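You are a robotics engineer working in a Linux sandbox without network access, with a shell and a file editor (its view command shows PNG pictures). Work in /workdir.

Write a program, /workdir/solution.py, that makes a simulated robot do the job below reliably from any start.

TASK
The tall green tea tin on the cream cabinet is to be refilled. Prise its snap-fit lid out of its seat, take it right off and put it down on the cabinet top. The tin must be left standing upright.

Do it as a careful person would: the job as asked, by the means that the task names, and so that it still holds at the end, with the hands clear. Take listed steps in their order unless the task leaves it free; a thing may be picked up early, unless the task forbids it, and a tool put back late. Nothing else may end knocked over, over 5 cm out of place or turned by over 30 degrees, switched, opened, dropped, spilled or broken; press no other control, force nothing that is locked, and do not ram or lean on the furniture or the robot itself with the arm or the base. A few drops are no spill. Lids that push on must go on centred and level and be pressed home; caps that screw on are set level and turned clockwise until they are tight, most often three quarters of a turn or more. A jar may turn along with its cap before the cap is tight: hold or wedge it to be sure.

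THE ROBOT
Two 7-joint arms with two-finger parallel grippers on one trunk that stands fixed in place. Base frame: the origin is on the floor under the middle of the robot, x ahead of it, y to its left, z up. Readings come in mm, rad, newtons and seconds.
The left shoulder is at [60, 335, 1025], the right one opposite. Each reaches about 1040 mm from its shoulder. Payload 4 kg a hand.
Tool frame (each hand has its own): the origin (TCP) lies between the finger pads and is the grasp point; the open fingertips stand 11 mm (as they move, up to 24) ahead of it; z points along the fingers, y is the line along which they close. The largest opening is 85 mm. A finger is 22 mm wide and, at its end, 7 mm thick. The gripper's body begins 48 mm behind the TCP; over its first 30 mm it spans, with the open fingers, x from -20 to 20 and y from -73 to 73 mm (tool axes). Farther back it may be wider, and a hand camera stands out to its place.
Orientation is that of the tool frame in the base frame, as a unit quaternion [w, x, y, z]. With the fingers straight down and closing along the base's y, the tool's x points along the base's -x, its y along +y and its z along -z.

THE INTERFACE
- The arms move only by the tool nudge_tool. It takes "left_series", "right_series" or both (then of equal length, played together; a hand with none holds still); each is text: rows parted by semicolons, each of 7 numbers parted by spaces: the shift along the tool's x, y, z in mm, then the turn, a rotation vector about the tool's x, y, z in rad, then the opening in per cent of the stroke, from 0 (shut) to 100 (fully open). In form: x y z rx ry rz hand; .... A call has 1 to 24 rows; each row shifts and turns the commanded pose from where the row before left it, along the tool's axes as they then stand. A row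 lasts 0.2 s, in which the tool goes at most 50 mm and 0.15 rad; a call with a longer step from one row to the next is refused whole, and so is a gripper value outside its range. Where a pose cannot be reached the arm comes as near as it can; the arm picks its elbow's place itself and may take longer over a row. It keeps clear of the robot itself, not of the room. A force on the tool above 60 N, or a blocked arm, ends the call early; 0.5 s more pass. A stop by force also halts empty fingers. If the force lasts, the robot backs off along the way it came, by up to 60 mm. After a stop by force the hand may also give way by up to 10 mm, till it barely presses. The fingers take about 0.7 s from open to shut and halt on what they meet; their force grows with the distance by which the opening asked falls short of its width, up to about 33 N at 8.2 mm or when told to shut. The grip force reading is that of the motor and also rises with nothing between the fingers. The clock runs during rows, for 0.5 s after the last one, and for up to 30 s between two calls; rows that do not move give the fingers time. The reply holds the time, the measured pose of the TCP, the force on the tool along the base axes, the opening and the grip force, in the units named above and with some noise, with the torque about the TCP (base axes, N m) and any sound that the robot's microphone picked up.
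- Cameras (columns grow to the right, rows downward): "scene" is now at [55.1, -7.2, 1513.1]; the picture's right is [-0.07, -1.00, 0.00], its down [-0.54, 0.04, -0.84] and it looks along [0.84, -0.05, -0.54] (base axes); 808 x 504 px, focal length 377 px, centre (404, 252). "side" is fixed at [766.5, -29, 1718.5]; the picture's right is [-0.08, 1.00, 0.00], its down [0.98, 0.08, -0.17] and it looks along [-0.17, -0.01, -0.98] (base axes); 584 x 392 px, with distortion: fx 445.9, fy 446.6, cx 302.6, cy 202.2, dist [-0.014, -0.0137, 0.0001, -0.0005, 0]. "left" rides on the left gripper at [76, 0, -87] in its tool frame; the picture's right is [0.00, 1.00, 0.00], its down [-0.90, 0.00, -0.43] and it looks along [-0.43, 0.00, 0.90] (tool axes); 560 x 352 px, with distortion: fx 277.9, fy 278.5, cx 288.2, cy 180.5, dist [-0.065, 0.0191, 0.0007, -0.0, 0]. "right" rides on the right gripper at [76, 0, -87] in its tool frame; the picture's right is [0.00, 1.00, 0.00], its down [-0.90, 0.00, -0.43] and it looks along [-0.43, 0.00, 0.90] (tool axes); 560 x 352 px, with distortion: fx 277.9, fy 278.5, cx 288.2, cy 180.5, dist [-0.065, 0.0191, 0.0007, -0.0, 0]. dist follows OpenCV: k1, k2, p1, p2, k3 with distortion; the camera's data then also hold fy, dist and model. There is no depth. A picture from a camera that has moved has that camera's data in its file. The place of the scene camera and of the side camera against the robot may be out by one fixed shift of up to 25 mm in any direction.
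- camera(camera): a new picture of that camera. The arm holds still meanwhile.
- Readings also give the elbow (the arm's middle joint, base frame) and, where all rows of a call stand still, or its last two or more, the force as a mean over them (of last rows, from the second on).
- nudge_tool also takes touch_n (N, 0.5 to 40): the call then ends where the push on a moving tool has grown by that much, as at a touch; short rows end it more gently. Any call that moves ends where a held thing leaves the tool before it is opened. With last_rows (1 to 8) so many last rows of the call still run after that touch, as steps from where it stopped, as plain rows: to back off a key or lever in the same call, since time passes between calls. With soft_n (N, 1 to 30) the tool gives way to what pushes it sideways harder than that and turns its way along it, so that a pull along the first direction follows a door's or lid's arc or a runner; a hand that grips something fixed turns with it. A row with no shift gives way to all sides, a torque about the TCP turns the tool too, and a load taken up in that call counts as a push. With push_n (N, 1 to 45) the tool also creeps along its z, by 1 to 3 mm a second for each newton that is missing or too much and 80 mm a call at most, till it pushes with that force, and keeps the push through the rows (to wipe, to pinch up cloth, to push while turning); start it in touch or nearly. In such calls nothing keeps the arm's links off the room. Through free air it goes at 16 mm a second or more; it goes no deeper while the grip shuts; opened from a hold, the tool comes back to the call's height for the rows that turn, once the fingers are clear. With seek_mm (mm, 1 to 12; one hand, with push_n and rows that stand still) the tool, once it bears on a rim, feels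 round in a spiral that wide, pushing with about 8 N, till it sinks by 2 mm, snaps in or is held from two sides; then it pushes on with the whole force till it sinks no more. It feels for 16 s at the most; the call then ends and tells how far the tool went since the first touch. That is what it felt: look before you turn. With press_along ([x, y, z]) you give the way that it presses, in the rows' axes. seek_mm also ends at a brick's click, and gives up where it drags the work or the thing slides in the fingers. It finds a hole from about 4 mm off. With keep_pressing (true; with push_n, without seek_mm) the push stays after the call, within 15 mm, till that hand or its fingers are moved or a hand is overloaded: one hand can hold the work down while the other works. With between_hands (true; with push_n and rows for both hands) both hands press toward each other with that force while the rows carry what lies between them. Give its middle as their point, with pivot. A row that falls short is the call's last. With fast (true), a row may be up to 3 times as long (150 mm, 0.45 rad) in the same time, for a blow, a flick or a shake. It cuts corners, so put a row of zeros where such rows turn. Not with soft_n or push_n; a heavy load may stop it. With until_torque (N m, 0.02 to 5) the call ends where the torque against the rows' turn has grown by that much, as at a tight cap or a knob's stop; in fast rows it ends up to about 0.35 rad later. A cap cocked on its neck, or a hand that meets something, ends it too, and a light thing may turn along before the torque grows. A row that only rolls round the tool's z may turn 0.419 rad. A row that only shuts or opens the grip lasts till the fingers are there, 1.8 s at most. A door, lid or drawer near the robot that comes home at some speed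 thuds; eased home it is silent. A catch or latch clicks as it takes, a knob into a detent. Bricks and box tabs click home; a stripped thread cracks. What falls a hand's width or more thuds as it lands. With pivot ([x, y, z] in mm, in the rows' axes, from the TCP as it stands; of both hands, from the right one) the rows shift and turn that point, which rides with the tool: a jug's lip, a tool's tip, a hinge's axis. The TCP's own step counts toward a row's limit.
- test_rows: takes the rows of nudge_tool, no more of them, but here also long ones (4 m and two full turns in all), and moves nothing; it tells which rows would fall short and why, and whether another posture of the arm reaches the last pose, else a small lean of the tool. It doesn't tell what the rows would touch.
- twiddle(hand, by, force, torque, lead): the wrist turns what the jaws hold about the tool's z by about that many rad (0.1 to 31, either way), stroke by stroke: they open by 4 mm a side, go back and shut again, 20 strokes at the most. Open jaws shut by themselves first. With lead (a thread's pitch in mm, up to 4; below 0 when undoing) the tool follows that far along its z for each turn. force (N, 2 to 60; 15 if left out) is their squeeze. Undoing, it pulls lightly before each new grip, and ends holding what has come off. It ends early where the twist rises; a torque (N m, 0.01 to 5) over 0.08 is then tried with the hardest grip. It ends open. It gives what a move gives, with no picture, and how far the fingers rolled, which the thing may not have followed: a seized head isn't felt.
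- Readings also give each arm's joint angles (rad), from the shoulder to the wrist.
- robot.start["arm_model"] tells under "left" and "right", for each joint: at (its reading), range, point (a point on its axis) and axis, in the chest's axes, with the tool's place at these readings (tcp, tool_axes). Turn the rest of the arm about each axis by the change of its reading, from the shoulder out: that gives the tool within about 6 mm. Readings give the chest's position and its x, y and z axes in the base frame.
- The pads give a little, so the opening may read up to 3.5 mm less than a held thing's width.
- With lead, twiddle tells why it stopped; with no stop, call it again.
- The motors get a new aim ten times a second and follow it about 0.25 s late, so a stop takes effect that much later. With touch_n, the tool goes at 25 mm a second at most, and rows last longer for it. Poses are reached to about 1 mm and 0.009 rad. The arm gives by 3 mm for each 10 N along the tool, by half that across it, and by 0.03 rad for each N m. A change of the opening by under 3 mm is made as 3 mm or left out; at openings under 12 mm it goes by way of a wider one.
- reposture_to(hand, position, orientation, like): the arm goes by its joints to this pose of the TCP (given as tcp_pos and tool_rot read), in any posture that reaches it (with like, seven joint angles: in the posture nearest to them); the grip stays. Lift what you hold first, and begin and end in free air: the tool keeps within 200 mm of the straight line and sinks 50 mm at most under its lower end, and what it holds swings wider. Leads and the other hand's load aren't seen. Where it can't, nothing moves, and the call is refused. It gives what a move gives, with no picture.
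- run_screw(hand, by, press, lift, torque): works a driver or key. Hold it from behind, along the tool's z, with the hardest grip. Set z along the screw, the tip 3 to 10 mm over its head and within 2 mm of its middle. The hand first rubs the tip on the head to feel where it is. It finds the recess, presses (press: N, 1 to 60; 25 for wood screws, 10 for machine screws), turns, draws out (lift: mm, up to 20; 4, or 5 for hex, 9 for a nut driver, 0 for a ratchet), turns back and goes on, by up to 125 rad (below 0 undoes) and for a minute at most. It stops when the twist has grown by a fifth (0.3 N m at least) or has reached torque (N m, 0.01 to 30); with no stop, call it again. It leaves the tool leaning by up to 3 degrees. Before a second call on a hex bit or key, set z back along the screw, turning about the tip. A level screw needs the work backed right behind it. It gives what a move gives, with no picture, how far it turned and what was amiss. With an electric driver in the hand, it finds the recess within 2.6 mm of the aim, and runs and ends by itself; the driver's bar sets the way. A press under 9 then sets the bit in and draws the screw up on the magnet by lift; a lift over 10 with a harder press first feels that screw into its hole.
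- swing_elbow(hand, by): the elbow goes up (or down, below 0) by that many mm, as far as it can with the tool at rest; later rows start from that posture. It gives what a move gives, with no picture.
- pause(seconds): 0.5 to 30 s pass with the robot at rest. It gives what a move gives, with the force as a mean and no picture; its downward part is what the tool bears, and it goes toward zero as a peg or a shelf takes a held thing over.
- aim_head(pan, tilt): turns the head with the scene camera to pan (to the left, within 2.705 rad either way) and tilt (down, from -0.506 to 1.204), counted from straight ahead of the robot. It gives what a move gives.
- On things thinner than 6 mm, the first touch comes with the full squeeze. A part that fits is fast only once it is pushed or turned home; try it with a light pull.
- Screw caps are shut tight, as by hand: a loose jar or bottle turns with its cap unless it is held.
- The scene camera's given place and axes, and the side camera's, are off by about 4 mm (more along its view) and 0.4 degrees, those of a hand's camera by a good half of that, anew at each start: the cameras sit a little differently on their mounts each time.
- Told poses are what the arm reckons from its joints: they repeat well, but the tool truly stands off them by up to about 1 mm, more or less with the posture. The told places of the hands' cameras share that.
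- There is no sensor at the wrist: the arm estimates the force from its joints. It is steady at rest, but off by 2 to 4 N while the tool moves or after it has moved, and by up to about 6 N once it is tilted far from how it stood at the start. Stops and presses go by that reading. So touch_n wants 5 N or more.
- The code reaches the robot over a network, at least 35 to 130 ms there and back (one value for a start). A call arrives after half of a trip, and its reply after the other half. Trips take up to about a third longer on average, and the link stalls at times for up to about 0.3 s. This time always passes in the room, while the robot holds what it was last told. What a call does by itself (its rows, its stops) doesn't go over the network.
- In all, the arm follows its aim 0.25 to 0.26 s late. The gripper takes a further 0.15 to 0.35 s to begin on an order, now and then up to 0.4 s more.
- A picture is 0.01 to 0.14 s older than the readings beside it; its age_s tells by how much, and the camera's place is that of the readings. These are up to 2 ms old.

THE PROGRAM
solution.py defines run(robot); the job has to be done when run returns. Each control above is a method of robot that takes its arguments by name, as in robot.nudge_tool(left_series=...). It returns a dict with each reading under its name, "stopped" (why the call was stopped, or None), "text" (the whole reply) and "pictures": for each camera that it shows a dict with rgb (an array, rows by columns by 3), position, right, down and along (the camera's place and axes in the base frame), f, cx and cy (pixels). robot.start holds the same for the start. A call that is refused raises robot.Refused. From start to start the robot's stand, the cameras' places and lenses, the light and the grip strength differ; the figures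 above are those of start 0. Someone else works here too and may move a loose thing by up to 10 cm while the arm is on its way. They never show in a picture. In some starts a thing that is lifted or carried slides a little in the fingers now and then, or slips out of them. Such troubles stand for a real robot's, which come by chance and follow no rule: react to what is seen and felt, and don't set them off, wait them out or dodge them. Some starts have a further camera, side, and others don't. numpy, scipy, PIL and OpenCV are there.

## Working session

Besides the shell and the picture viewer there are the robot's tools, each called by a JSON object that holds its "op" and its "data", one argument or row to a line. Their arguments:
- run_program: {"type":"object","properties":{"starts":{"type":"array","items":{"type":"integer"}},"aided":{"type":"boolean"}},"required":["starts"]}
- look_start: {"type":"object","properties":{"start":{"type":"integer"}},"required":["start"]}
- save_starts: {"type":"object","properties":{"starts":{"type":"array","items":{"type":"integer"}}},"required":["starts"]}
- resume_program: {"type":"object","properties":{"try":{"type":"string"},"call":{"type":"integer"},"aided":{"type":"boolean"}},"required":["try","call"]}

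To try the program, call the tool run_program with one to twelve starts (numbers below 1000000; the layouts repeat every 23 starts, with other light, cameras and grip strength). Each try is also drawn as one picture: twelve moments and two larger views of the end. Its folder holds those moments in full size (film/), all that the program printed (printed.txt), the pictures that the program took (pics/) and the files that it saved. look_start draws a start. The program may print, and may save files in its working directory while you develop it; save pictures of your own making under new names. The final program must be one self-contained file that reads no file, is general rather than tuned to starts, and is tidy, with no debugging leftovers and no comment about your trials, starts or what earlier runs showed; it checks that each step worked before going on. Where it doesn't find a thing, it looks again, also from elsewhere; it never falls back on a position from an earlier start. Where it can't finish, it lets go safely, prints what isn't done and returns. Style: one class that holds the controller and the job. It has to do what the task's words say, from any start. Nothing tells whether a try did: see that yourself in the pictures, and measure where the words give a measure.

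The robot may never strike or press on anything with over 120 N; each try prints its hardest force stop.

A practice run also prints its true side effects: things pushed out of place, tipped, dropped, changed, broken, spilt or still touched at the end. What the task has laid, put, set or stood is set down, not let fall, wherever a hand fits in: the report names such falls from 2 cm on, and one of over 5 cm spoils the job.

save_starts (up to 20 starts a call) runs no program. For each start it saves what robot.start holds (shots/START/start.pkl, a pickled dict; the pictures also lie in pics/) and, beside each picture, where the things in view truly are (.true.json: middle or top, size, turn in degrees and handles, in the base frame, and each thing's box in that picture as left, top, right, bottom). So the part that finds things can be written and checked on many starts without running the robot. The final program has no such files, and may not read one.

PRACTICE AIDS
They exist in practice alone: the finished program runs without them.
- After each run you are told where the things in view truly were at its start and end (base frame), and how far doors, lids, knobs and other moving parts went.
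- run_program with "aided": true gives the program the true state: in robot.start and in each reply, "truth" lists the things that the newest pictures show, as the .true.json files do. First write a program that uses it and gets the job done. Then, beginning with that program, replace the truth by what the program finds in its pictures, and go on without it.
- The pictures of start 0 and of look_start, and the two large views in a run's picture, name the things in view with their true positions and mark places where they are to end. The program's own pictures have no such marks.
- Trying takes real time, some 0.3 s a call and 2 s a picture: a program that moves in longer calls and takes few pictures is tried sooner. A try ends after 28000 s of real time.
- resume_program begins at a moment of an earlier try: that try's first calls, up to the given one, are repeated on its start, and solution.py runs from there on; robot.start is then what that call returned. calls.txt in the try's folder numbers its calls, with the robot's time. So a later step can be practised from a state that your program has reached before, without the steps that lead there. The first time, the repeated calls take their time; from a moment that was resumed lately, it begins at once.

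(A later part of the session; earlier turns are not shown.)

View /workdir/pics/ov1.png

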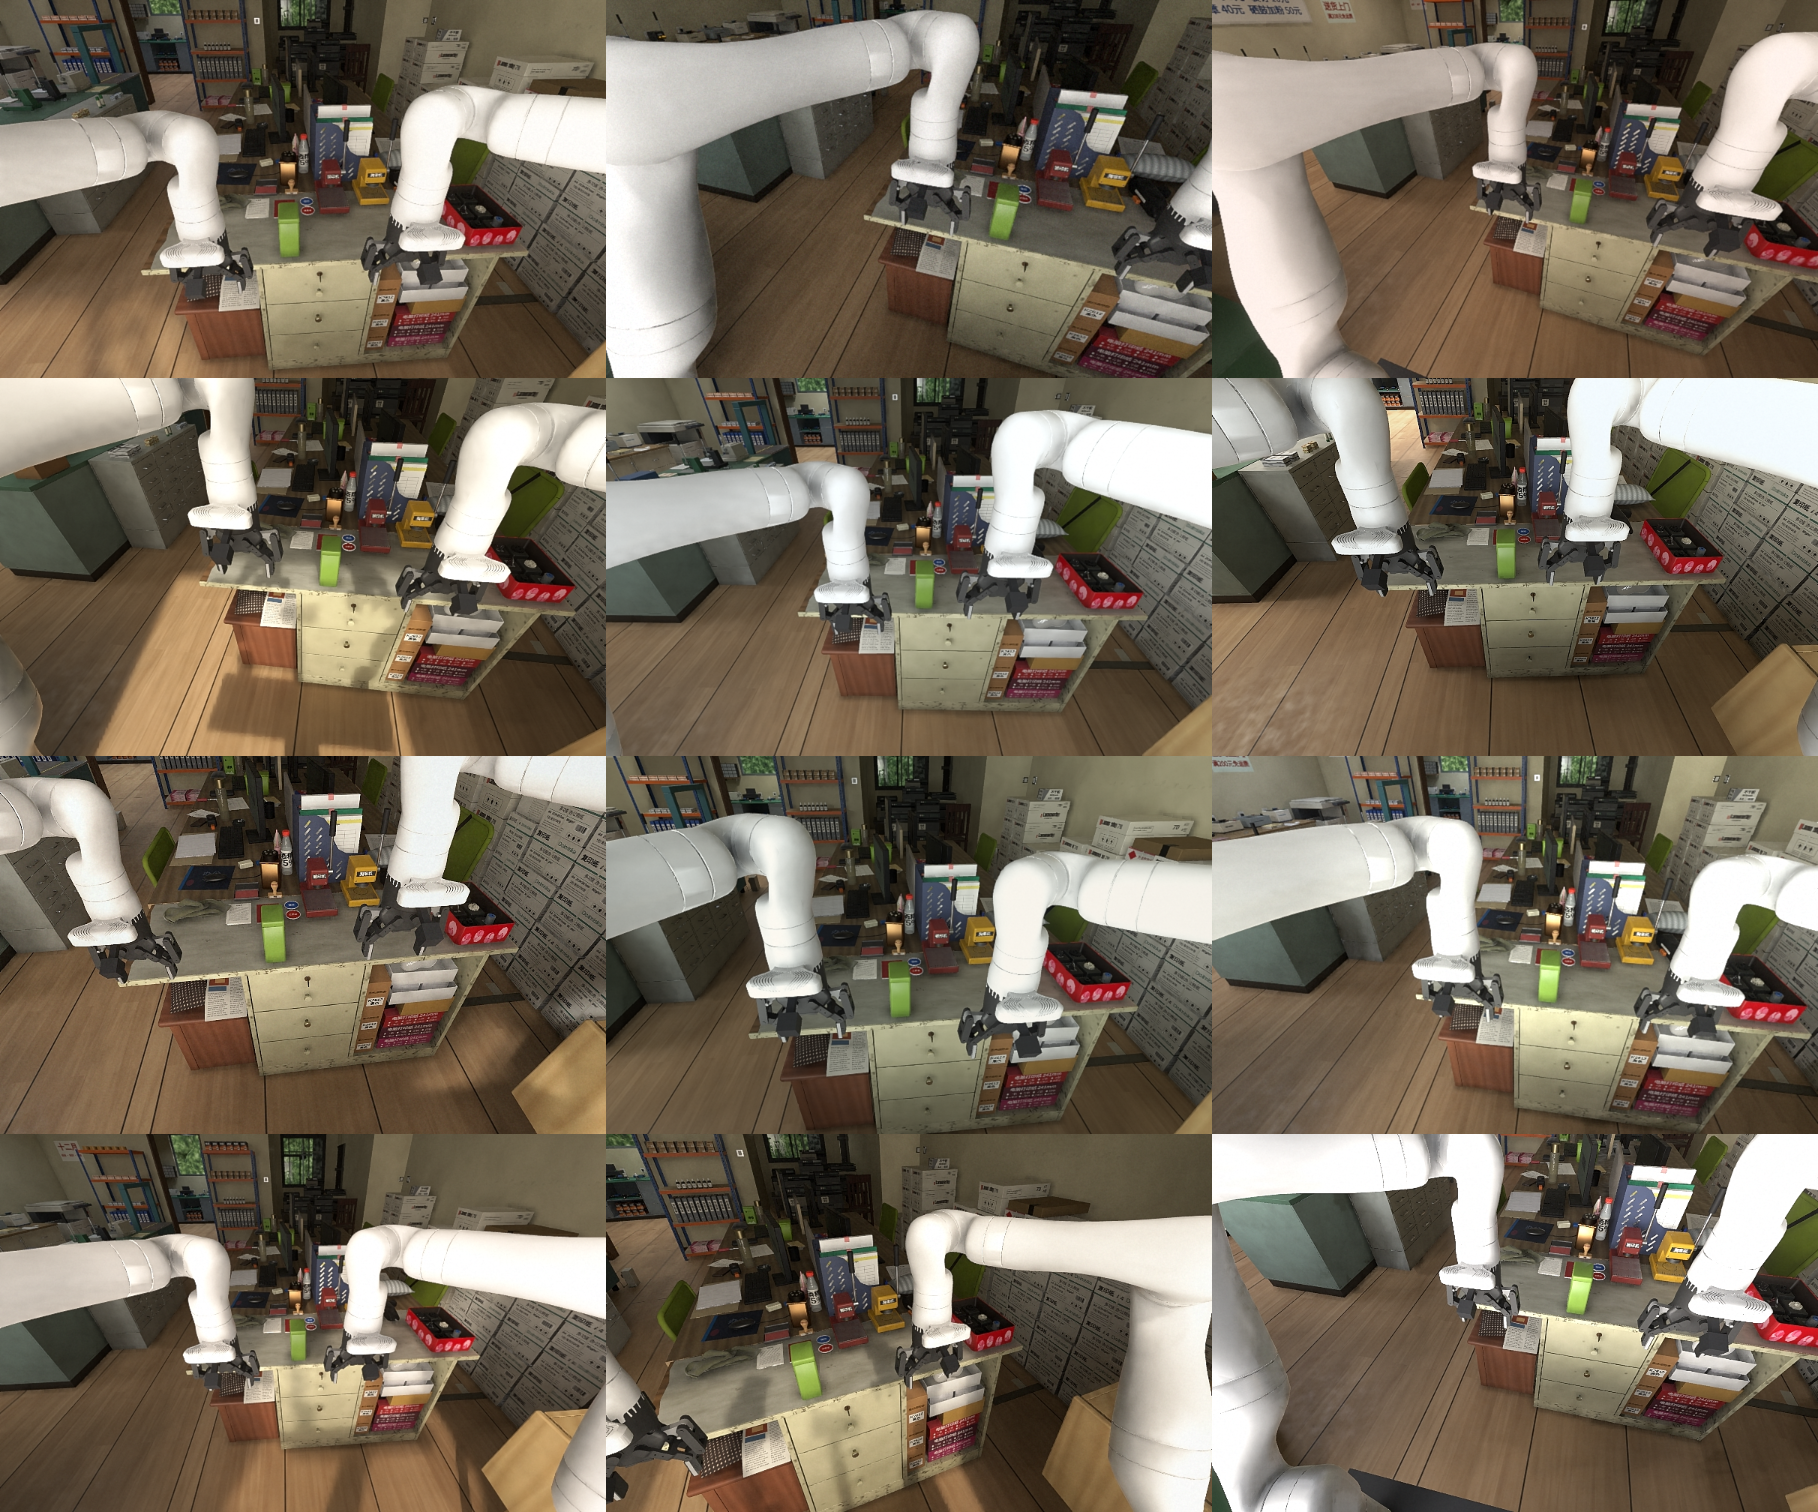

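View /workdir/pics/ov3.png

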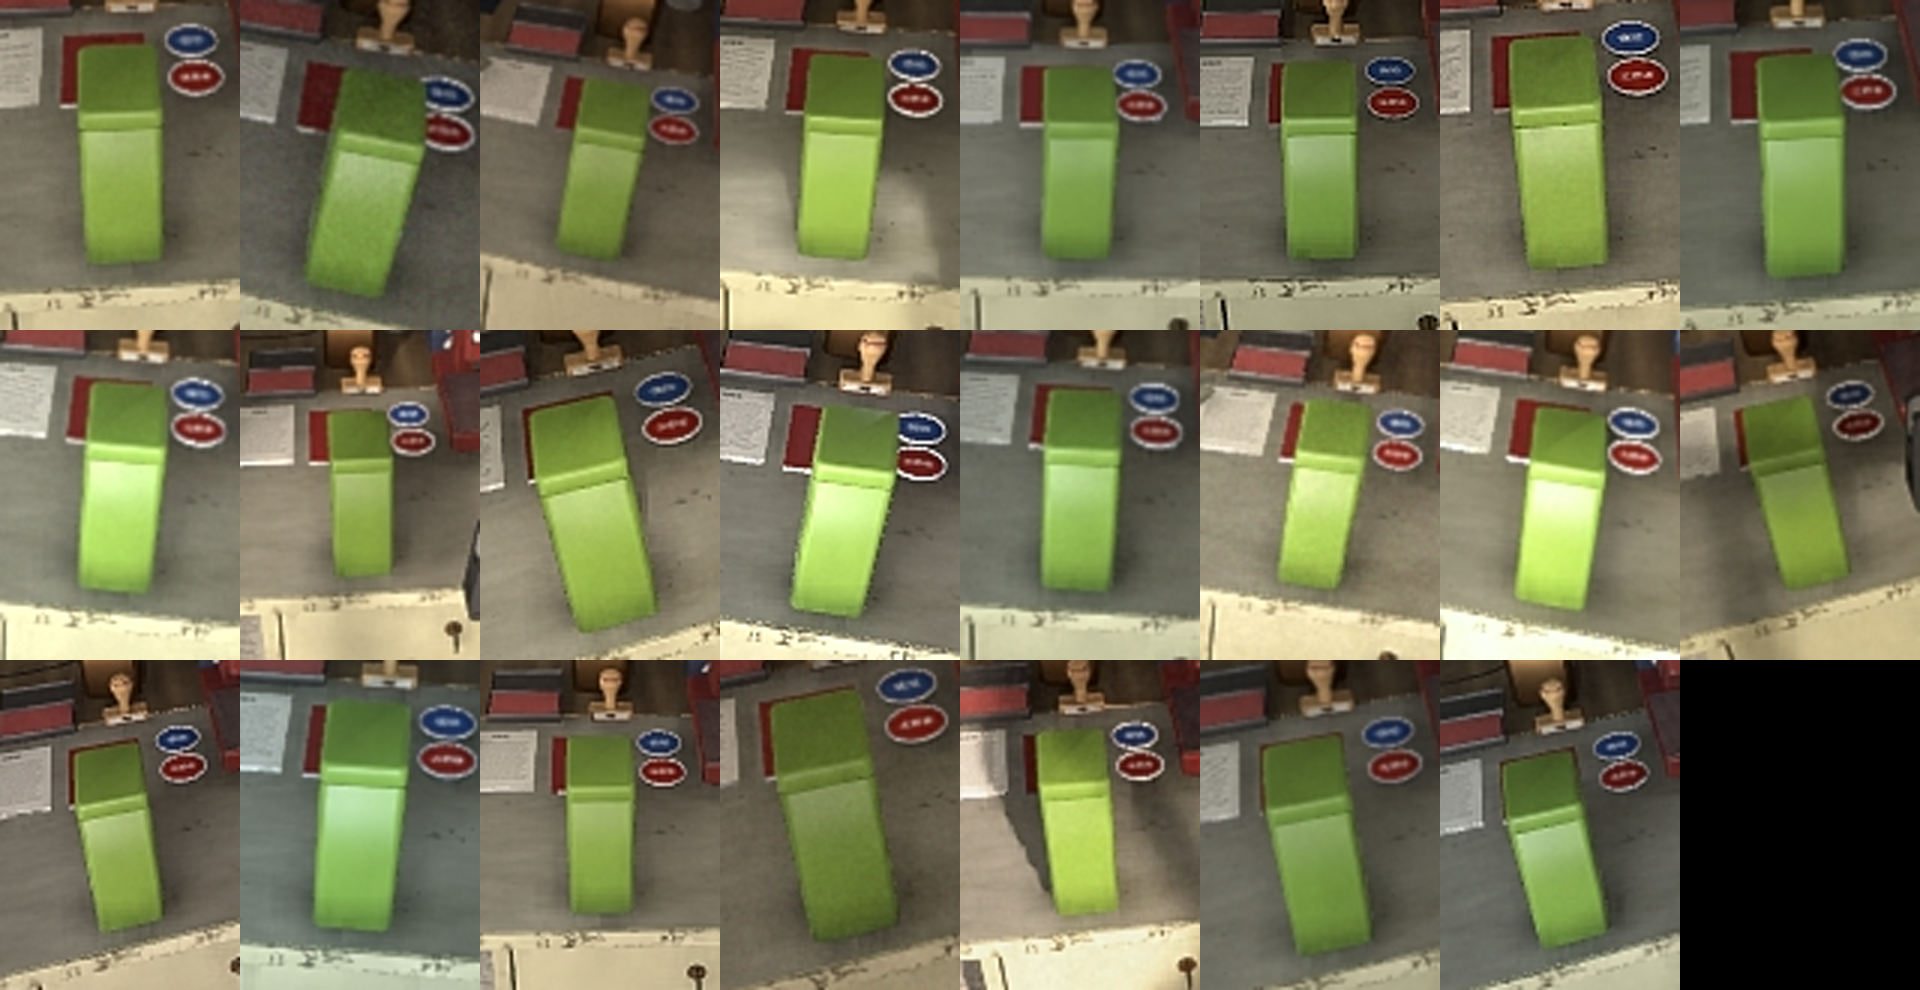

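```bash
cd /workdir; cat > kin.py <<'E'
import pickle,numpy as np
from scipy.spatial.transform import Rotation as Rot
from scipy.optimize import least_squares
d=pickle.load(open('shots/0/start.pkl','rb'))
M=d['arm_model']; C=np.array(d['chest position'])
def fk(h,q):
    m=M[h]; R=np.eye(3); t=np.zeros(3); pts=[]
    for a,p,q0,qi in zip(m['axis'],m['point'],m['at'],q):
        a=np.array(a);p=np.array(p)
        pts.append(R@p+t+C)
        r=Rot.from_rotvec(a/np.linalg.norm(a)*(qi-q0)).as_matrix()
        t=t+R@(p-r@p); R=R@r
    return R@np.array(m['tcp'])+t+C, R@np.array(m['tool_axes']).T, np.array(pts)
def frame(yaw,pitch):
    z=np.array([np.cos(yaw)*np.cos(pitch),np.sin(yaw)*np.cos(pitch),-np.sin(pitch)])
    y=np.array([np.sin(yaw),-np.cos(yaw),0]); return np.c_[np.cross(y,z),y,z]
def ik(h,p,R,q0):
    rg=np.array(M[h]['range'])
    def f(q):
        pp,RR,_=fk(h,q); return np.r_[pp-p,300*Rot.from_matrix(RR@R.T).as_rotvec(),0.5*(q-q0)]
    s=least_squares(f,np.clip(q0,rg[:,0]+.01,rg[:,1]-.01),bounds=(rg[:,0],rg[:,1]))
    return s.x,np.linalg.norm(s.fun[:6])
if __name__=='__main__':
    np.set_printoptions(precision=2,suppress=True,linewidth=200)
    for h in('left','right'):
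        q0=np.array(M[h]['at']); q0[6]-=np.pi
        for p,pit in [((700,0,815),5),((870,0,815),5),((870,-50,815),5),((970,-50,815),5),((720,0,815),5),((870,0,928),35),((870,0,928),45),((970,0,928),30),((720,0,928),35),((870,-150,770),35)]:
            q,e=ik(h,np.array(p),frame(0,np.radians(pit)),q0)
            pts=fk(h,q)[2]
            print(h,p,pit,q,round(e,1),pts[3],pts[5])
E
python3 kin.py
```

```text
left (700, 0, 815) 5 [ 0.49  1.35 -0.45  1.65  2.57  1.59 -2.69] 0.0 [ 424.95  143.11 1119.96] [391.69  -0.21 842.07]
left (870, 0, 815) 5 [ 0.42  1.44 -0.34  1.1   2.61  1.1  -2.54] 0.0 [ 442.44  163.88 1082.36] [561.69  -0.2  842.09]
left (870, -50, 815) 5 [ 0.56  1.47 -0.21  0.94  2.43  1.01 -2.51] 0.0 [ 417.1   111.75 1069.56] [561.69 -50.2  842.1 ]
left (970, -50, 815) 5 [ 0.59  1.78  0.59  0.09  1.26  0.56 -1.97] 0.0 [405.69 107.72 933.88] [661.71 -50.15 842.18]
left (720, 0, 815) 5 [ 0.47  1.35 -0.45  1.6   2.59  1.54 -2.66] 0.0 [ 428.65  149.52 1118.05] [411.69  -0.21 842.07]
left (870, 0, 928) 35 [ 0.64  1.04  0.27  0.98  0.73  0.39 -1.18] 0.0 [ 355.36  117.01 1235.85] [ 616.62    0.01 1105.73]
left (870, 0, 928) 45 [ 0.48  1.09 -0.09  0.73  0.67  0.71 -0.87] 0.0 [ 392.54  162.61 1221.12] [ 651.31    0.06 1147.01]
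left (970, 0, 928) 30 [ 0.48  1.34  0.05  0.35  0.71  0.59 -0.92] 0.0 [ 425.76  145.24 1120.94] [ 702.08    0.06 1082.95]
left (720, 0, 928) 35 [ 0.37  0.86 -0.54  1.54  1.82  0.86 -1.99] 0.0 [ 358.61  221.49 1300.87] [ 466.59   -0.14 1105.69]
left (870, -150, 770) 35 [ 0.73  1.65  1.2   0.03 -0.4   0.82 -1.06] 2.9 [377.37  56.46 983.66] [ 614.41 -146.92  947.28]
right (700, 0, 815) 5 [ 0.33  1.47 -0.73  1.64  2.77  1.71 -2.45] 0.0 [ 458.42 -203.08 1072.5 ] [391.68   0.15 842.03]
right (870, 0, 815) 5 [ 1.1   1.91  1.62  1.14 -0.56 -0.05 -1.33] 0.0 [249.86  16.32 879.12] [561.68  -0.02 842.06]
right (870, -50, 815) 5 [ 0.16  1.53 -0.75  1.21  2.93  1.23 -2.32] 0.0 [ 476.2  -271.79 1047.75] [561.68 -49.87 842.04]
right (970, -50, 815) 5 [ 0.26  1.6  -0.61  0.71  2.81  0.84 -2.31] 0.0 [ 468.1  -227.69 1014.61] [661.68 -49.87 842.04]
right (720, 0, 815) 5 [ 0.31  1.47 -0.73  1.59  2.79  1.66 -2.43] 0.0 [ 460.57 -209.5  1071.23] [411.68   0.15 842.03]
right (870, 0, 928) 35 [ 0.29  1.13 -0.68  0.95  1.69  0.8  -1.46] 0.0 [ 426.14 -229.16 1206.16] [ 616.52   -0.   1105.59]
right (870, 0, 928) 45 [ 0.34  1.15 -0.61  0.71  1.23  0.87 -1.03] 0.0 [ 423.58 -210.47 1199.82] [ 651.18   -0.06 1146.89]
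right (970, 0, 928) 30 [ 0.41  1.37 -0.44  0.34  1.26  0.67 -1.01] 0.0 [ 439.25 -170.2  1112.76] [ 701.99   -0.07 1082.79]
right (720, 0, 928) 35 [ 0.17  1.04 -0.99  1.53  2.01  1.16 -1.87] 0.0 [ 416.33 -278.39 1242.78] [ 466.52    0.06 1105.6 ]
right (870, -150, 770) 35 [-0.14  1.45 -1.04  1.27  2.41  0.89 -1.7 ] 0.0 [ 471.99 -395.13 1081.3 ] [ 616.53 -149.96  947.6 ]
```

```bash
cd /workdir; cat > solution.py <<'E'
import numpy as np, pickle
from scipy.spatial.transform import Rotation as Rot
np.set_printoptions(precision=2,suppress=True,linewidth=200)
def frame(yaw,pitch):
    z=np.array([np.cos(yaw)*np.cos(pitch),np.sin(yaw)*np.cos(pitch),-np.sin(pitch)])
    y=np.array([np.sin(yaw),-np.cos(yaw),0]); return np.c_[np.cross(y,z),y,z]
def quat(R):
    x,y,z,w=Rot.from_matrix(R).as_quat(); return [float(w),float(x),float(y),float(z)]
class J:
    def __init__(s,robot):
        s.r=robot; s.st=dict(robot.start); s.grip={'left':100,'right':100}
    def up(s,r,tag=''):
        s.st.update(r)
        print(tag,r['time_s'],r['stopped'])
        for h in('left','right'):
            if h+'_tcp_pos' in r: print('   ',h,r[h+'_tcp_pos'],r[h+'_ft_force'],r[h+'_moment'],r[h+'_opening'],r[h+'_finger_force'],r[h+'_joint angles'],r[h+'_elbow'])
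        return r
    def pose(s,h):
        w,x,y,z=s.st[h+'_tool_rot']; return np.array(s.st[h+'_tcp_pos']),Rot.from_quat([x,y,z,w]).as_matrix()
    def rows(s,h,p,R,n):
        p0,R0=s.pose(h); rv=Rot.from_matrix(R0.T@R).as_rotvec()/n; out=[]
        for i in range(n):
            d=(R0@Rot.from_rotvec(rv*i).as_matrix()).T@(np.array(p)-p0)/n
            out.append(' '.join('%.4f'%v for v in [*d,*rv,s.grip[h]]))
        return ';'.join(out)
    def move(s,h,p,R=None,step=30,**k):
        p0,R0=s.pose(h); R=R0 if R is None else R
        n=int(max(1,np.ceil(np.linalg.norm(p-p0)/step),np.ceil(Rot.from_matrix(R0.T@R).magnitude()/.14)))
        return s.up(s.r.nudge_tool(**{h+'_series':s.rows(h,p,R,n)},**k),'move %s %s'%(h,p))
    def jaw(s,h,g):
        s.grip[h]=g
        return s.up(s.r.nudge_tool(**{h+'_series':'0 0 0 0 0 0 %f'%g}),'jaw')
def run(robot):
    j=J(robot)
    print(robot.start['truth'])
    t=[t for t in robot.start['truth'] if t['name']=='green tea tin'][0]
    c=np.array(t['centre']); 
    RL=frame(0,np.radians(5)); RR=frame(0,np.radians(35))
    pl=np.array([c[0]-20,c[1],815.]); pr=np.array([c[0]-25,c[1],930.])
    for h,p,R,like in(('left',pl-130*RL[:,2]+[0,100,100],RL,[0.1,1.4,-0.9,1.6,2.8,1.6,-2.3]),('right',pr-130*RR[:,2]+[0,-100,30],RR,[0.17,1.04,-0.99,1.53,2.01,1.16,-1.87])):
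        print(robot.test_rows(**{h+'_series':j.rows(h,p,R,24)})['text'])
        try:
            r=j.up(robot.reposture_to(hand=h,position=list(p),orientation=quat(R),like=like)); print(r['text'])
        except robot.Refused as e: print('refused',e); return
    robot.camera(camera='scene')
    j.move('left',pl-130*RL[:,2],RL)
    r=j.move('right',pr-130*RR[:,2],RR); print(r['text'],r['pictures'].keys())
    for cam in('left','right','scene'): r=robot.camera(camera=cam)
    print(r['text'],r.keys())
    j.move('left',pl,RL); j.jaw('left',0)
    j.move('right',pr,RR)
    for cam in('left','right'): robot.camera(camera=cam)
    j.jaw('right',0)
    for cam in('left','right','side'): robot.camera(camera=cam)
    for i in range(12):
        d=RR.T@[0,0,2.]
        r=j.up(robot.nudge_tool(right_series='%f %f %f 0 0 0 0;0 0 0 0 0 0 0;0 0 0 0 0 0 0'%tuple(d)),'pull'); print([ (k,v) for k,v in r.items() if k not in robot.start], r.get('truth'))
    for cam in('left','right','scene'): r=robot.camera(camera=cam)
    print(r['truth'])
E
```

```text
(no output)
```

{"op": "run_program", "data": {
  "starts": [0],
  "aided": true
}}

```text
start 0: the program ran to its end; ended at 53 s after 34 calls; force stops 0; side effects: tea tin near is still touched; picture: runs/003_start0/film.png
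truly, at the start (base frame, mm): green tea tin middle [840.0, 0.0, 832.0], turned 0.0 degrees; green tea tin lid middle [840.0, 0.0, 919.0], turned 0.0 degrees
truly, at the end (base frame, mm): green tea tin middle [844.0, 5.0, 834.0], turned 1.0 degrees; green tea tin lid middle [845.0, 7.0, 922.0], turned -15.0 degrees; cream cabinet top drawer key middle [771.0, -98.0, 684.0], turned to -0.0 degrees (shut 0.0, open 90.0); red badge blank middle [1055.0, -85.0, 759.0], turned -90.0 degrees; cream cabinet top drawer middle [915.0, -107.0, 590.0], slid to 0.0 (shut 0.0, open 285.0); red membership book middle [1085.0, 15.0, 757.0], turned -90.0 degrees; pad of statements middle [1095.0, 135.0, 758.0], turned -90.0 degrees; blue badge blank middle [1125.0, -85.0, 759.0], turned -90.0 degrees; paid stamp middle [1210.0, -20.0, 794.0], turned -90.0 degrees; seal embosser ram middle [1155.0, -200.0, 837.0], slid to -1.0 (shut -1.0, open 31.0); seal embosser middle [1145.0, -200.0, 838.0], turned -90.0 degrees; folded newspaper middle [950.0, 225.0, 462.0], its own corners [[808.0, 306.0, 440.0], [809.0, 136.0, 445.0], [1098.0, 145.0, 462.0], [1091.0, 315.0, 463.0]], 100% lying open; grey-green rag middle [1118.0, 321.0, 774.0], its own corners [[1059.0, 391.0, 759.0], [1173.0, 343.0, 761.0], [1129.0, 165.0, 775.0], [1132.0, 379.0, 797.0]], 30% lying open; seal embosser lever middle [1175.0, -254.0, 1010.0], turned to 0.0 degrees (shut 0.0, open 70.0); ink pad middle [1265.0, 105.0, 763.0], turned -90.0 degrees
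truly, parts that move: cream cabinet top drawer key turns from 0 (shut) to 90 (open) degrees: -0 at the start, -0 to -0 on the way, -0 at the end; cream cabinet top drawer slides from 0 (shut) to 285 (open) mm: 0 at the start, 0 to 0 on the way, 0 at the end; seal embosser ram slides from -1 (shut) to 31 (open) mm: -1 at the start, -1 to -1 on the way, -1 at the end; seal embosser lever turns from 0 (shut) to 70 (open) degrees: 0 at the start, 0 to 0 on the way, 0 at the end
: 'cream cabinet top drawer key', 'centre': [771.0, -98.0, 684.0], 'handles': [[749.0, -107.0, 685.0]], 'moves': 'turns', 'axis': [1.0, 0.0, 0.0], 'pivot': [770.0, -107.0, 685.0], 'now': -0.0, 'shut_open': [0.0, 90.0]}, {'name': 'red badge blank', 'centre': [1055.0, -85.0, 759.0], 'size': [58.0, 58.0, 8.0], 'yaw': -90.0, 'tilt': 0, 'foot_top_z': [755.0, 763.0]}, {'name': 'cream cabinet top drawer', 'centre': [915.0, -107.0, 590.0], 'handles': [[749.0, -107.0, 594.0], [750.0, -107.0, 594.0]], 'moves': 'slides', 'axis': [-1.0, 0.0, 0.0], 'now': 0.0, 'shut_open': [0.0, 285.0]}, {'name': 'red membership book', 'centre': [1085.0, 15.0, 757.0], 'size': [95.0, 130.0, 5.0], 'yaw': -90.0, 'tilt': 0, 'foot_top_z': [755.0, 760.0]}, {'name': 'pad of statements', 'centre': [1095.0, 135.0, 758.0], 'size': [100.0, 140.0, 6.0], 'yaw': -90.0, 'tilt': 0, 'foot_top_z': [755.0, 761.0]}, {'name': 'blue badge blank', 'centre': [1125.0, -85.0, 759.0], 'size': [58.0, 58.0, 8.0], 'yaw': -90.0, 'tilt': 0, 'foot_top_z': [755.0, 763.0]}, {'name': 'paid stamp', 'centre': [1210.0, -20.0, 794.0], 'size': [62.0, 32.0, 78.0], 'yaw': -90.0, 'tilt': 0, 'foot_top_z': [755.0, 833.0], 'handles': [[1210.0, -20.0, 816.0]]}, {'name': 'seal embosser ram', 'centre': [1155.0, -200.0, 837.0], 'moves': 'slides', 'axis': [0.0, 0.0, -1.0], 'now':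 -1.0, 'shut_open': [-1.0, 31.0]}, {'name': 'seal embosser', 'centre': [1145.0, -200.0, 838.0], 'size': [130.0, 240.0, 166.0], 'yaw': -90.0, 'tilt': 0, 'foot_top_z': [755.0, 920.0]}, {'name': 'folded newspaper', 'centre': [950.0, 225.0, 462.0], 'corners': [[1098.0, 145.0, 462.0], [1091.0, 315.0, 463.0], [808.0, 306.0, 440.0], [809.0, 136.0, 445.0]], 'top_z': 477.0, 'own_corners': [[808.0, 306.0, 440.0], [809.0, 136.0, 445.0], [1098.0, 145.0, 462.0], [1091.0, 315.0, 463.0]], 'lies_open': 1.0}, {'name': 'grey-green rag', 'centre': [1118.0, 321.0, 774.0], 'corners': [[1163.0, 197.0, 767.0], [1110.0, 415.0, 791.0], [1063.0, 407.0, 767.0], [1129.0, 165.0, 775.0]], 'top_z': 814.0, 'own_corners': [[1059.0, 391.0, 759.0], [1173.0, 343.0, 761.0], [1129.0, 165.0, 775.0], [1132.0, 379.0, 797.0]], 'lies_open': 0.3}, {'name': 'seal embosser lever', 'centre': [1175.0, -254.0, 1010.0], 'handles': [[1175.0, -254.0, 1084.0]], 'moves': 'turns', 'axis': [0.0, -1.0, 0.0], 'pivot': [1175.0, -254.0, 884.0], 'now': 0.0, 'shut_open': [0.0, 70.0]}, {'name': 'ink pad', 'centre': [1265.0, 105.0, 763.0], 'size': [110.0, 144.0, 16.0], 'yaw': -90.0, 'tilt': 0, 'foot_top_z': [755.0, 771.0]}]
```

```bash
cd /workdir; cut -c1-330 runs/003_start0/printed.txt; ls runs/003_start0/*; cat runs/003_start0/calls.txt | cut -c1-100
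```

```text
[{'name': 'green tea tin', 'centre': [840.0, 0.0, 832.0], 'size': [100.0, 70.0, 155.0], 'yaw': 0.0, 'tilt': 0, 'foot_top_z': [755.0, 910.0]}, {'name': 'green tea tin lid', 'centre': [840.0, 0.0, 919.0], 'size': [100.0, 70.0, 18.0], 'yaw': 0.0, 'tilt': 0, 'foot_top_z': [910.0, 928.0]}]
every row is in reach
 15.4 None
    left [690.6, 100.1, 926.2] [-1.6, -1.0, 0.8] [0.24, 0.13, 0.39] 85.2 0.1 [0.148, 1.133, -0.684, 2.0, 2.698, 1.658, -2.548] [435.8, 280.9, 1207.0]
    right [413.1, -202.2, 1080.8] [-0.9, 2.1, -0.7] [-0.42, -0.04, -0.11] 85.2 0.1 [-0.541, 0.379, -1.257, 1.55, 0.361, 1.475, 2.412] [183.9, -416.1, 1418.1]
time_s: 15.4
left_tcp_pos: [690.6, 100.1, 926.2]
left_tool_rot: [0.002, 0.739, -0.001, 0.674]
left_ft_force: [-1.6, -1.0, 0.8]
left_moment: [0.24, 0.13, 0.39]
left_opening: 85.2
left_finger_force: 0.1
left_joint angles: [0.148, 1.133, -0.684, 2.0, 2.698, 1.658, -2.548]
left_elbow: [435.8, 280.9, 1207.0]
right_tcp_pos: [413.1, -202.2, 1080.8]
right_tool_rot: [0.0, 0.0, 1.0, 0.0]
right_ft_force: [-0.9, 2.1, -0.7]
right_moment: [-0.42, -0.04, -0.11]
right_opening: 85.2
right_finger_force: 0.1
right_joint angles: [-0.541, 0.379, -1.257, 1.55, 0.361, 1.475, 2.412]
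right_elbow: [183.9, -416.1, 1418.1]
chest position: [0.1, -0.0, 1024.8]
chest axes: [[1.0, 0.0, 0.0], [0.0, 1.0, 0.0], [0.0, 0.0, 1.0]]
head pan, tilt: [-0.065, 0.571]
right hand would fall short: row 11, 12, 13, 14, 15, 16, 17, 18, 19, 20, 21, 22, 23, 24 (row 11: joint 6, 7 at its end (1 is at the shoulder); short by 15.0 mm and 0.14 rad; another posture of the arm reaches the last pose)
 28.1 None
    left [690.6, 99.9, 926.5] [-1.8, -1.0, 1.0] [0.23, 0.15, 0.39] 85.2 0.0 [0.148, 1.133, -0.684, 2.0, 2.698, 1.658, -2.548] [435.8, 280.9, 1207.0]
    right [708.2, -100.3, 1034.8] [2.3, -0.7, -4.4] [0.07, -0.63, 0.09] 85.2 0.1 [-0.112, 0.768, -1.089, 1.669, 1.812, 1.021, -1.703] [345.0, -371.0, 1330.9]
time_s: 28.1
left_tcp_pos: [690.6, 99.9, 926.5]
left_tool_rot: [0.001, 0.738, -0.001, 0.674]
left_ft_force: [-1.8, -1.0, 1.0]
left_moment: [0.23, 0.15, 0.39]
left_opening: 85.2
left_finger_force: 0.0
left_joint angles: [0.148, 1.133, -0.684, 2.0, 2.698, 1.658, -2.548]
left_elbow: [435.8, 280.9, 1207.0]
right_tcp_pos: [708.2, -100.3, 1034.8]
right_tool_rot: [-0.002, 0.887, 0.001, 0.462]
right_ft_force: [2.3, -0.7, -4.4]
right_moment: [0.07, -0.63, 0.09]
right_opening: 85.2
right_finger_force: 0.1
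right_joint angles: [-0.112, 0.768, -1.089, 1.669, 1.812, 1.021, -1.703]
right_elbow: [345.0, -371.0, 1330.9]
chest position: [0.1, -0.0, 1024.8]
chest axes: [[1.0, 0.0, 0.0], [0.0, 1.0, 0.0], [0.0, 0.0, 1.0]]
head pan, tilt: [-0.065, 0.571]
move left [690.49   0.   826.33] 29.8 None
    left [690.6, -0.8, 826.0] [-0.4, -0.1, 0.7] [-0.01, 0.15, 0.29] 85.2 0.1 [0.384, 1.403, -0.649, 1.674, 2.679, 1.703, -2.532] [446.9, 181.0, 1099.1]
    right [708.3, -100.3, 1035.0] [2.3, -0.4, -4.0] [0.04, -0.56, 0.06] 85.2 0.0 [-0.112, 0.768, -1.089, 1.669, 1.812, 1.021, -1.702] [345.0, -371.0, 1331.9]
move right [ 708.51    0.   1004.56] 31.1 None
    left [690.8, -0.2, 826.0] [-0.7, 0.1, 0.9] [-0.02, 0.17, 0.25] 85.2 0.0 [0.38, 1.401, -0.649, 1.679, 2.681, 1.702, -2.534] [447.1, 182.0, 1100.1]
    right [709.0, 0.3, 1004.4] [3.1, 1.4, -3.9] [-0.12, -0.36, -0.28] 85.2 0.0 [0.171, 0.894, -1.007, 1.487, 1.829, 1.148, -1.742] [381.0, -282.9, 1292.1]
time_s: 31.1
left_tcp_pos: [690.8, -0.2, 826.0]
left_tool_rot: [0.0, 0.737, 0.001, 0.676]
left_ft_force: [-0.7, 0.1, 0.9]
left_moment: [-0.02, 0.17, 0.25]
left_opening: 85.2
left_finger_force: 0.0
left_joint angles: [0.38, 1.401, -0.649, 1.679, 2.681, 1.702, -2.534]
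left_elbow: [447.1, 182.0, 1100.1]
right_tcp_pos: [709.0, 0.3, 1004.4]
right_tool_rot: [0.001, 0.888, -0.003, 0.46]
right_ft_force: [3.1, 1.4, -3.9]
right_moment: [-0.12, -0.36, -0.28]
right_opening: 85.2
right_finger_force: 0.0
right_joint angles: [0.171, 0.894, -1.007, 1.487, 1.829, 1.148, -1.742]
right_elbow: [381.0, -282.9, 1292.1]
right joints allow a turn about the tool's z of: [1.396, -4.712]
chest position: [0.1, -0.1, 1024.8]
chest axes: [[1.0, 0.0, 0.0], [0.0, 1.0, 0.0], [0.0, 0.0, 1.0]]
head pan, tilt: [-0.065, 0.571] dict_keys([])
taken dict_keys(['stopped', 'text', 'taken', 'truth', 'pictures'])
move left [820.   0. 815.] 33.1 None
    left [819.8, 0.1, 815.0] [-1.3, -0.7, 1.1] [0.02, 0.1, 0.42] 85.2 0.1 [0.332, 1.456, -0.586, 1.285, 2.74, 1.326, -2.445] [457.0, 200.1, 1077.0]
    right [708.6, 0.2, 1004.1] [3.0, 1.1, -3.7] [-0.1, -0.36, -0.24] 85.2 0.1 [0.166, 0.894, -1.011, 1.491, 1.833, 1.147, -1.744] [382.1, -284.0, 1292.0]
jaw 34.8 None
    left [819.7, -0.0, 815.1] [-1.3, -0.5, 1.3] [-0.01, 0.17, 0.38] 70.4 32.6 [0.332, 1.454, -0.586, 1.285, 2.742, 1.326, -2.445] [457.0, 200.1, 1077.0]
    right [708.6, 0.3, 1004.0] [3.0, 1.1, -3.8] [-0.11, -0.39, -0.25] 85.2 0.1 [0.166, 0.894, -1.011, 1.491, 1.833, 1.147, -1.744] [382.1, -284.0, 1292.0]
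move right [815.   0. 930.] 36.5 None
    left [819.6, -0.0, 815.1] [-1.8, -0.4, 1.5] [0.08, 0.09, 0.42] 70.4 32.8 [0.332, 1.454, -0.586, 1.285, 2.74, 1.326, -2.445] [457.0, 200.1, 1077.0]
    right [815.7, -0.3, 930.4] [1.6, 0.0, -4.5] [0.08, -0.65, -0.24] 85.2 0.1 [0.194, 1.122, -0.922, 1.192, 1.932, 0.997, -1.621] [431.0, -265.1, 1211.9]
jaw 38.4 None
    left [819.6, -0.3, 815.1] [-2.2, -1.8, 1.4] [0.06, 0.01, 0.33] 70.4 32.8 [0.332, 1.454, -0.586, 1.285, 2.742, 1.326, -2.445] [457.0, 200.1, 1077.0]
    right [815.4, -0.0, 930.4] [3.8, 1.8, -2.8] [0.15, -0.15, -0.26] 70.0 33.2 [0.192, 1.121, -0.92, 1.194, 1.932, 0.993, -1.623] [431.0, -266.1, 1211.8]
pull 39.8 None
    left [819.7, -0.3, 815.9] [-2.0, -1.1, 2.5] [0.1, 0.05, 0.35] 70.4 32.2 [0.332, 1.452, -0.586, 1.286, 2.74, 1.326, -2.443] [457.0, 200.1, 1077.9]
    right [815.7, 0.4, 930.9] [3.6, 1.9, -6.6] [0.03, -0.27, -0.37] 70.0 31.9 [0.192, 1.121, -0.92, 1.192, 1.93, 0.993, -1.621] [431.0, -266.0, 1212.9]
[('left_mean force', [-2.1, -1.17, 1.94]), ('right_mean force', [3.77, 1.95, -5.94]), ("right joints allow a turn about the tool's z of", [2.094, -4.712])] [{'name': 'green tea tin', 'centre': [841.0, 0.0, 833.0], 'size': [100.0, 70.0, 155.0], 'yaw': 0.0, 'tilt': 0, 'foot_top_z': [756.0, 911.0]}, {'name': 'green tea tin lid', 'c
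pull 41.0 None
    left [820.3, 0.0, 817.5] [-1.7, -0.7, 4.2] [0.04, 0.11, 0.21] 70.4 32.3 [0.332, 1.45, -0.586, 1.286, 2.74, 1.325, -2.443] [456.9, 200.0, 1079.0]
    right [815.9, 0.3, 932.5] [3.8, 1.4, -8.2] [-0.01, -0.21, -0.27] 70.0 33.0 [0.192, 1.119, -0.92, 1.19, 1.927, 0.993, -1.616] [431.0, -266.0, 1212.9]
[('left_mean force', [-1.89, -0.89, 3.95]), ('right_mean force', [4.08, 1.54, -7.79]), ("right joints allow a turn about the tool's z of", [2.094, -4.712])] [{'name': 'green tea tin', 'centre': [841.0, 0.0, 835.0], 'size': [100.0, 70.0, 155.0], 'yaw': 0.0, 'tilt': 0, 'foot_top_z': [757.0, 912.0]}, {'name': 'green tea tin lid', '
pull 42.1 None
    left [820.6, -0.5, 818.8] [-2.0, -2.0, 5.5] [0.11, 0.15, 0.23] 70.4 32.1 [0.332, 1.449, -0.586, 1.286, 2.738, 1.323, -2.442] [457.0, 200.1, 1080.0]
    right [816.4, -0.1, 934.2] [4.0, 2.1, -11.1] [0.21, -0.37, -0.24] 70.0 32.1 [0.19, 1.117, -0.922, 1.19, 1.925, 0.991, -1.614] [431.2, -265.8, 1214.2]
[('left_mean force', [-1.93, -1.57, 5.29]), ('right_mean force', [3.68, 2.15, -10.62]), ("right joints allow a turn about the tool's z of", [2.094, -4.712])] [{'name': 'green tea tin', 'centre': [842.0, 0.0, 836.0], 'size': [100.0, 70.0, 155.0], 'yaw': 0.0, 'tilt': 0, 'foot_top_z': [759.0, 914.0]}, {'name': 'green tea tin lid', 
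pull 43.3 None
    left [821.1, -0.2, 820.9] [-2.8, -0.1, 7.1] [-0.05, 0.09, 0.08] 70.4 32.2 [0.332, 1.445, -0.588, 1.286, 2.738, 1.325, -2.442] [456.9, 201.0, 1081.0]
    right [816.6, 0.2, 936.0] [2.7, 0.6, -10.8] [0.0, -0.11, -0.13] 70.0 32.8 [0.192, 1.115, -0.922, 1.185, 1.92, 0.993, -1.609] [430.0, -266.0, 1214.9]
[('left_mean force', [-2.8, -0.71, 6.9]), ('right_mean force', [3.14, 1.09, -11.07]), ("right joints allow a turn about the tool's z of", [1.571, -4.712])] [{'name': 'green tea tin', 'centre': [842.0, 0.0, 838.0], 'size': [100.0, 70.0, 155.0], 'yaw': 0.0, 'tilt': 0, 'foot_top_z': [761.0, 916.0]}, {'name': 'green tea tin lid', 'c
pull 44.5 None
    left [821.1, -0.1, 822.0] [-3.4, -0.4, 7.7] [0.01, 0.05, 0.32] 70.4 32.2 [0.332, 1.445, -0.586, 1.286, 2.74, 1.326, -2.443] [456.1, 200.8, 1080.9]
    right [816.4, 0.3, 937.1] [5.3, 0.8, -11.2] [-0.03, 0.11, -0.23] 70.0 32.2 [0.194, 1.114, -0.922, 1.185, 1.918, 0.993, -1.606] [430.0, -266.0, 1214.9]
[('left_mean force', [-3.49, -0.7, 8.05]), ('right_mean force', [3.99, 1.52, -11.6]), ("right joints allow a turn about the tool's z of", [1.571, -4.712])] [{'name': 'green tea tin', 'centre': [842.0, 0.0, 839.0], 'size': [100.0, 70.0, 155.0], 'yaw': 0.0, 'tilt': 0, 'foot_top_z': [762.0, 917.0]}, {'name': 'green tea tin lid', 'c
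pull 45.6 None
    left [821.3, -0.4, 823.1] [-2.6, -1.2, 8.7] [0.04, 0.1, 0.15] 70.4 31.9 [0.332, 1.443, -0.586, 1.286, 2.74, 1.326, -2.442] [456.0, 199.9, 1081.0]
    right [816.5, 0.1, 938.5] [3.6, 0.1, -13.1] [0.11, -0.13, 0.12] 70.0 32.3 [0.192, 1.112, -0.923, 1.183, 1.913, 0.993, -1.602] [428.9, -266.0, 1216.0]
[('left_mean force', [-3.28, -1.53, 8.82]), ('right_mean force', [4.17, 0.79, -13.25]), ("right joints allow a turn about the tool's z of", [1.571, -4.712])] [{'name': 'green tea tin', 'centre': [842.0, 0.0, 841.0], 'size': [100.0, 70.0, 155.0], 'yaw': 0.0, 'tilt': 0, 'foot_top_z': [763.0, 919.0]}, {'name': 'green tea tin lid', 
pull 46.8 None
    left [821.7, -0.1, 824.1] [-3.0, -1.8, 9.3] [0.16, 0.18, 0.31] 70.4 32.3 [0.33, 1.443, -0.586, 1.286, 2.74, 1.326, -2.442] [456.2, 200.9, 1082.0]
    right [816.6, 0.4, 939.4] [3.3, 3.1, -12.3] [0.05, -0.06, -0.23] 70.0 32.7 [0.194, 1.11, -0.923, 1.18, 1.908, 0.993, -1.595] [428.9, -266.0, 1216.0]
[('left_mean force', [-3.15, -1.25, 9.43]), ('right_mean force', [3.67, 2.34, -12.46]), ("right joints allow a turn about the tool's z of", [1.571, -4.712])] [{'name': 'green tea tin', 'centre': [843.0, 0.0, 842.0], 'size': [100.0, 70.0, 155.0], 'yaw': 0.0, 'tilt': 1, 'foot_top_z': [764.0, 920.0]}, {'name': 'green tea tin lid', 
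pull 48.0 None
    left [819.5, 0.6, 814.8] [-2.0, -1.5, 2.6] [0.1, 0.2, 0.34] 70.0 30.6 [0.33, 1.452, -0.586, 1.286, 2.738, 1.325, -2.443] [457.1, 201.0, 1078.0]
    right [817.0, -1.2, 946.7] [3.8, 0.6, -6.9] [-0.05, -0.47, -0.21] 70.0 0.0 [0.192, 1.1, -0.925, 1.18, 1.904, 0.998, -1.59] [426.9, -267.1, 1219.9]
[('left_mean force', [-2.87, -1.45, 6.35]), ('right_mean force', [3.26, 1.48, -8.55]), ("right joints allow a turn about the tool's z of", [1.571, -4.712]), ('heard', 'pop')] [{'name': 'green tea tin', 'centre': [841.0, 1.0, 833.0], 'size': [100.0, 70.0, 155.0], 'yaw': 0.0, 'tilt': 0, 'foot_top_z': [755.0, 910.0]}, {'name': 'gre
pull 49.5 stopped in row 1 (right hand): the held thing left the tool; the commanded pose is now the measured one
    left [823.0, 6.3, 817.2] [-1.2, 3.1, 1.4] [-0.63, 0.32, 0.41] 70.0 30.4 [0.321, 1.452, -0.595, 1.285, 2.738, 1.325, -2.466] [458.2, 204.9, 1078.0]
    right [818.1, -9.4, 954.8] [-0.5, -7.1, -0.3] [0.16, -0.39, -0.1] 22.4 8.5 [0.185, 1.086, -0.922, 1.182, 1.89, 1.005, -1.583] [425.1, -270.0, 1226.1]
[("right joints allow a turn about the tool's z of", [1.571, -4.712]), ('stopped in row 1 (right hand)', 'the held thing left the tool; the commanded pose is now the measured one')] [{'name': 'green tea tin', 'centre': [845.0, 7.0, 835.0], 'size': [100.0, 70.0, 155.0], 'yaw': 1.0, 'tilt': 2, 'foot_top_z': [755.0, 914.0]}, {'name
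pull 50.7 None
    left [820.9, 2.9, 816.6] [-1.7, -1.4, 0.1] [0.34, -0.11, 0.03] 70.0 29.6 [0.326, 1.454, -0.59, 1.285, 2.744, 1.328, -2.459] [457.1, 201.8, 1077.0]
    right [816.7, -4.6, 954.1] [2.0, -0.6, -3.5] [0.23, -0.51, -0.03] 0.0 24.5 [0.192, 1.086, -0.922, 1.182, 1.89, 1.004, -1.583] [424.9, -266.9, 1224.8]
[('left_mean force', [-0.86, 0.61, 0.72]), ('right_mean force', [1.75, -1.2, -3.17]), ("right joints allow a turn about the tool's z of", [1.571, -4.538])] [{'name': 'green tea tin', 'centre': [843.0, 4.0, 834.0], 'size': [100.0, 70.0, 155.0], 'yaw': 0.0, 'tilt': 2, 'foot_top_z': [755.0, 913.0]}, {'name': 'green tea tin lid', 'c
pull 51.9 None
    left [821.9, 4.3, 816.8] [-1.0, -1.1, 0.9] [0.23, -0.17, 0.07] 70.0 30.3 [0.325, 1.454, -0.59, 1.285, 2.744, 1.328, -2.461] [458.1, 203.0, 1077.0]
    right [816.3, -5.3, 956.4] [3.1, 0.7, -4.4] [-0.01, -0.4, -0.23] 0.0 25.1 [0.19, 1.082, -0.923, 1.18, 1.885, 1.004, -1.578] [424.0, -268.0, 1227.1]
[('left_mean force', [-1.09, -1.33, 0.93]), ('right_mean force', [2.76, 0.51, -4.46]), ("right joints allow a turn about the tool's z of", [1.571, -4.538])] [{'name': 'green tea tin', 'centre': [844.0, 5.0, 834.0], 'size': [100.0, 70.0, 155.0], 'yaw': 1.0, 'tilt': 2, 'foot_top_z': [755.0, 913.0]}, {'name': 'green tea tin lid', '
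pull 53.0 None
    left [821.8, 4.3, 816.7] [-0.7, -0.8, 1.2] [0.26, -0.19, 0.09] 70.0 29.5 [0.325, 1.456, -0.59, 1.283, 2.744, 1.33, -2.461] [458.1, 203.0, 1077.0]
    right [816.5, -5.3, 957.5] [3.3, 0.4, -2.5] [0.08, -0.09, -0.25] 0.0 24.5 [0.19, 1.082, -0.923, 1.18, 1.883, 1.004, -1.576] [424.0, -268.0, 1227.1]
[('left_mean force', [-0.78, -0.87, 1.14]), ('right_mean force', [3.26, 0.5, -2.66]), ("right joints allow a turn about the tool's z of", [1.571, -4.538])] [{'name': 'green tea tin', 'centre': [844.0, 5.0, 834.0], 'size': [100.0, 70.0, 155.0], 'yaw': 1.0, 'tilt': 2, 'foot_top_z': [755.0, 913.0]}, {'name': 'green tea tin lid', 'c
[{'name': 'green tea tin', 'centre': [844.0, 5.0, 834.0], 'size': [100.0, 70.0, 155.0], 'yaw': 1.0, 'tilt': 2, 'foot_top_z': [755.0, 913.0]}, {'name': 'green tea tin lid', 'centre': [845.0, 7.0, 922.0], 'size': [100.0, 70.0, 18.0], 'yaw': -15.0, 'tilt': 2, 'foot_top_z': [912.0, 933.0]}, {'name': 'cream cabinet top drawer key', '
runs/003_start0/calls.txt
runs/003_start0/film.png
runs/003_start0/printed.txt
runs/003_start0/solution.py

runs/003_start0/film:
00_0s.png
01_15s.png
02_28s.png
03_28s.png
04_31s.png
05_37s.png
06_37s.png
07_42s.png
08_48s.png
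09_53s.png
10_53s.png
11_53s.png

runs/003_start0/pics:
000_left.json
000_left.png
000_right.json
000_right.png
000_scene.json
000_scene.png
000_side.json
000_side.png
007_scene.json
007_scene.png
010_left.json
010_left.png
011_right.json
011_right.png
012_scene.json
012_scene.png
017_left.json
017_left.png
018_right.json
018_right.png
020_left.json
020_left.png
021_right.json
021_right.png
022_side.json
022_side.png
038_left.json
038_left.png
039_right.json
039_right.png
040_scene.json
040_scene.png
1 0.1 s test_rows
2 15.4 s reposture_to
3 15.5 s test_rows
4 28.1 s reposture_to
5 28.2 s camera
6 29.8 s nudge_tool
7 31.1 s nudge_tool
8 31.2 s camera
9 31.3 s camera
10 31.4 s camera
11 33.1 s nudge_tool
12 34.8 s nudge_tool
13 36.5 s nudge_tool
14 36.6 s camera
15 36.7 s camera
16 38.4 s nudge_tool
17 38.4 s camera
18 38.5 s camera
19 38.6 s camera
20 39.8 s nudge_tool
21 41.0 s nudge_tool
22 42.1 s nudge_tool
23 43.3 s nudge_tool
24 44.5 s nudge_tool
25 45.6 s nudge_tool
26 46.8 s nudge_tool
27 48.0 s nudge_tool
28 49.5 s nudge_tool
29 50.7 s nudge_tool
30 51.9 s nudge_tool
31 53.0 s nudge_tool
32 53.1 s camera
33 53.2 s camera
34 53.3 s camera
```

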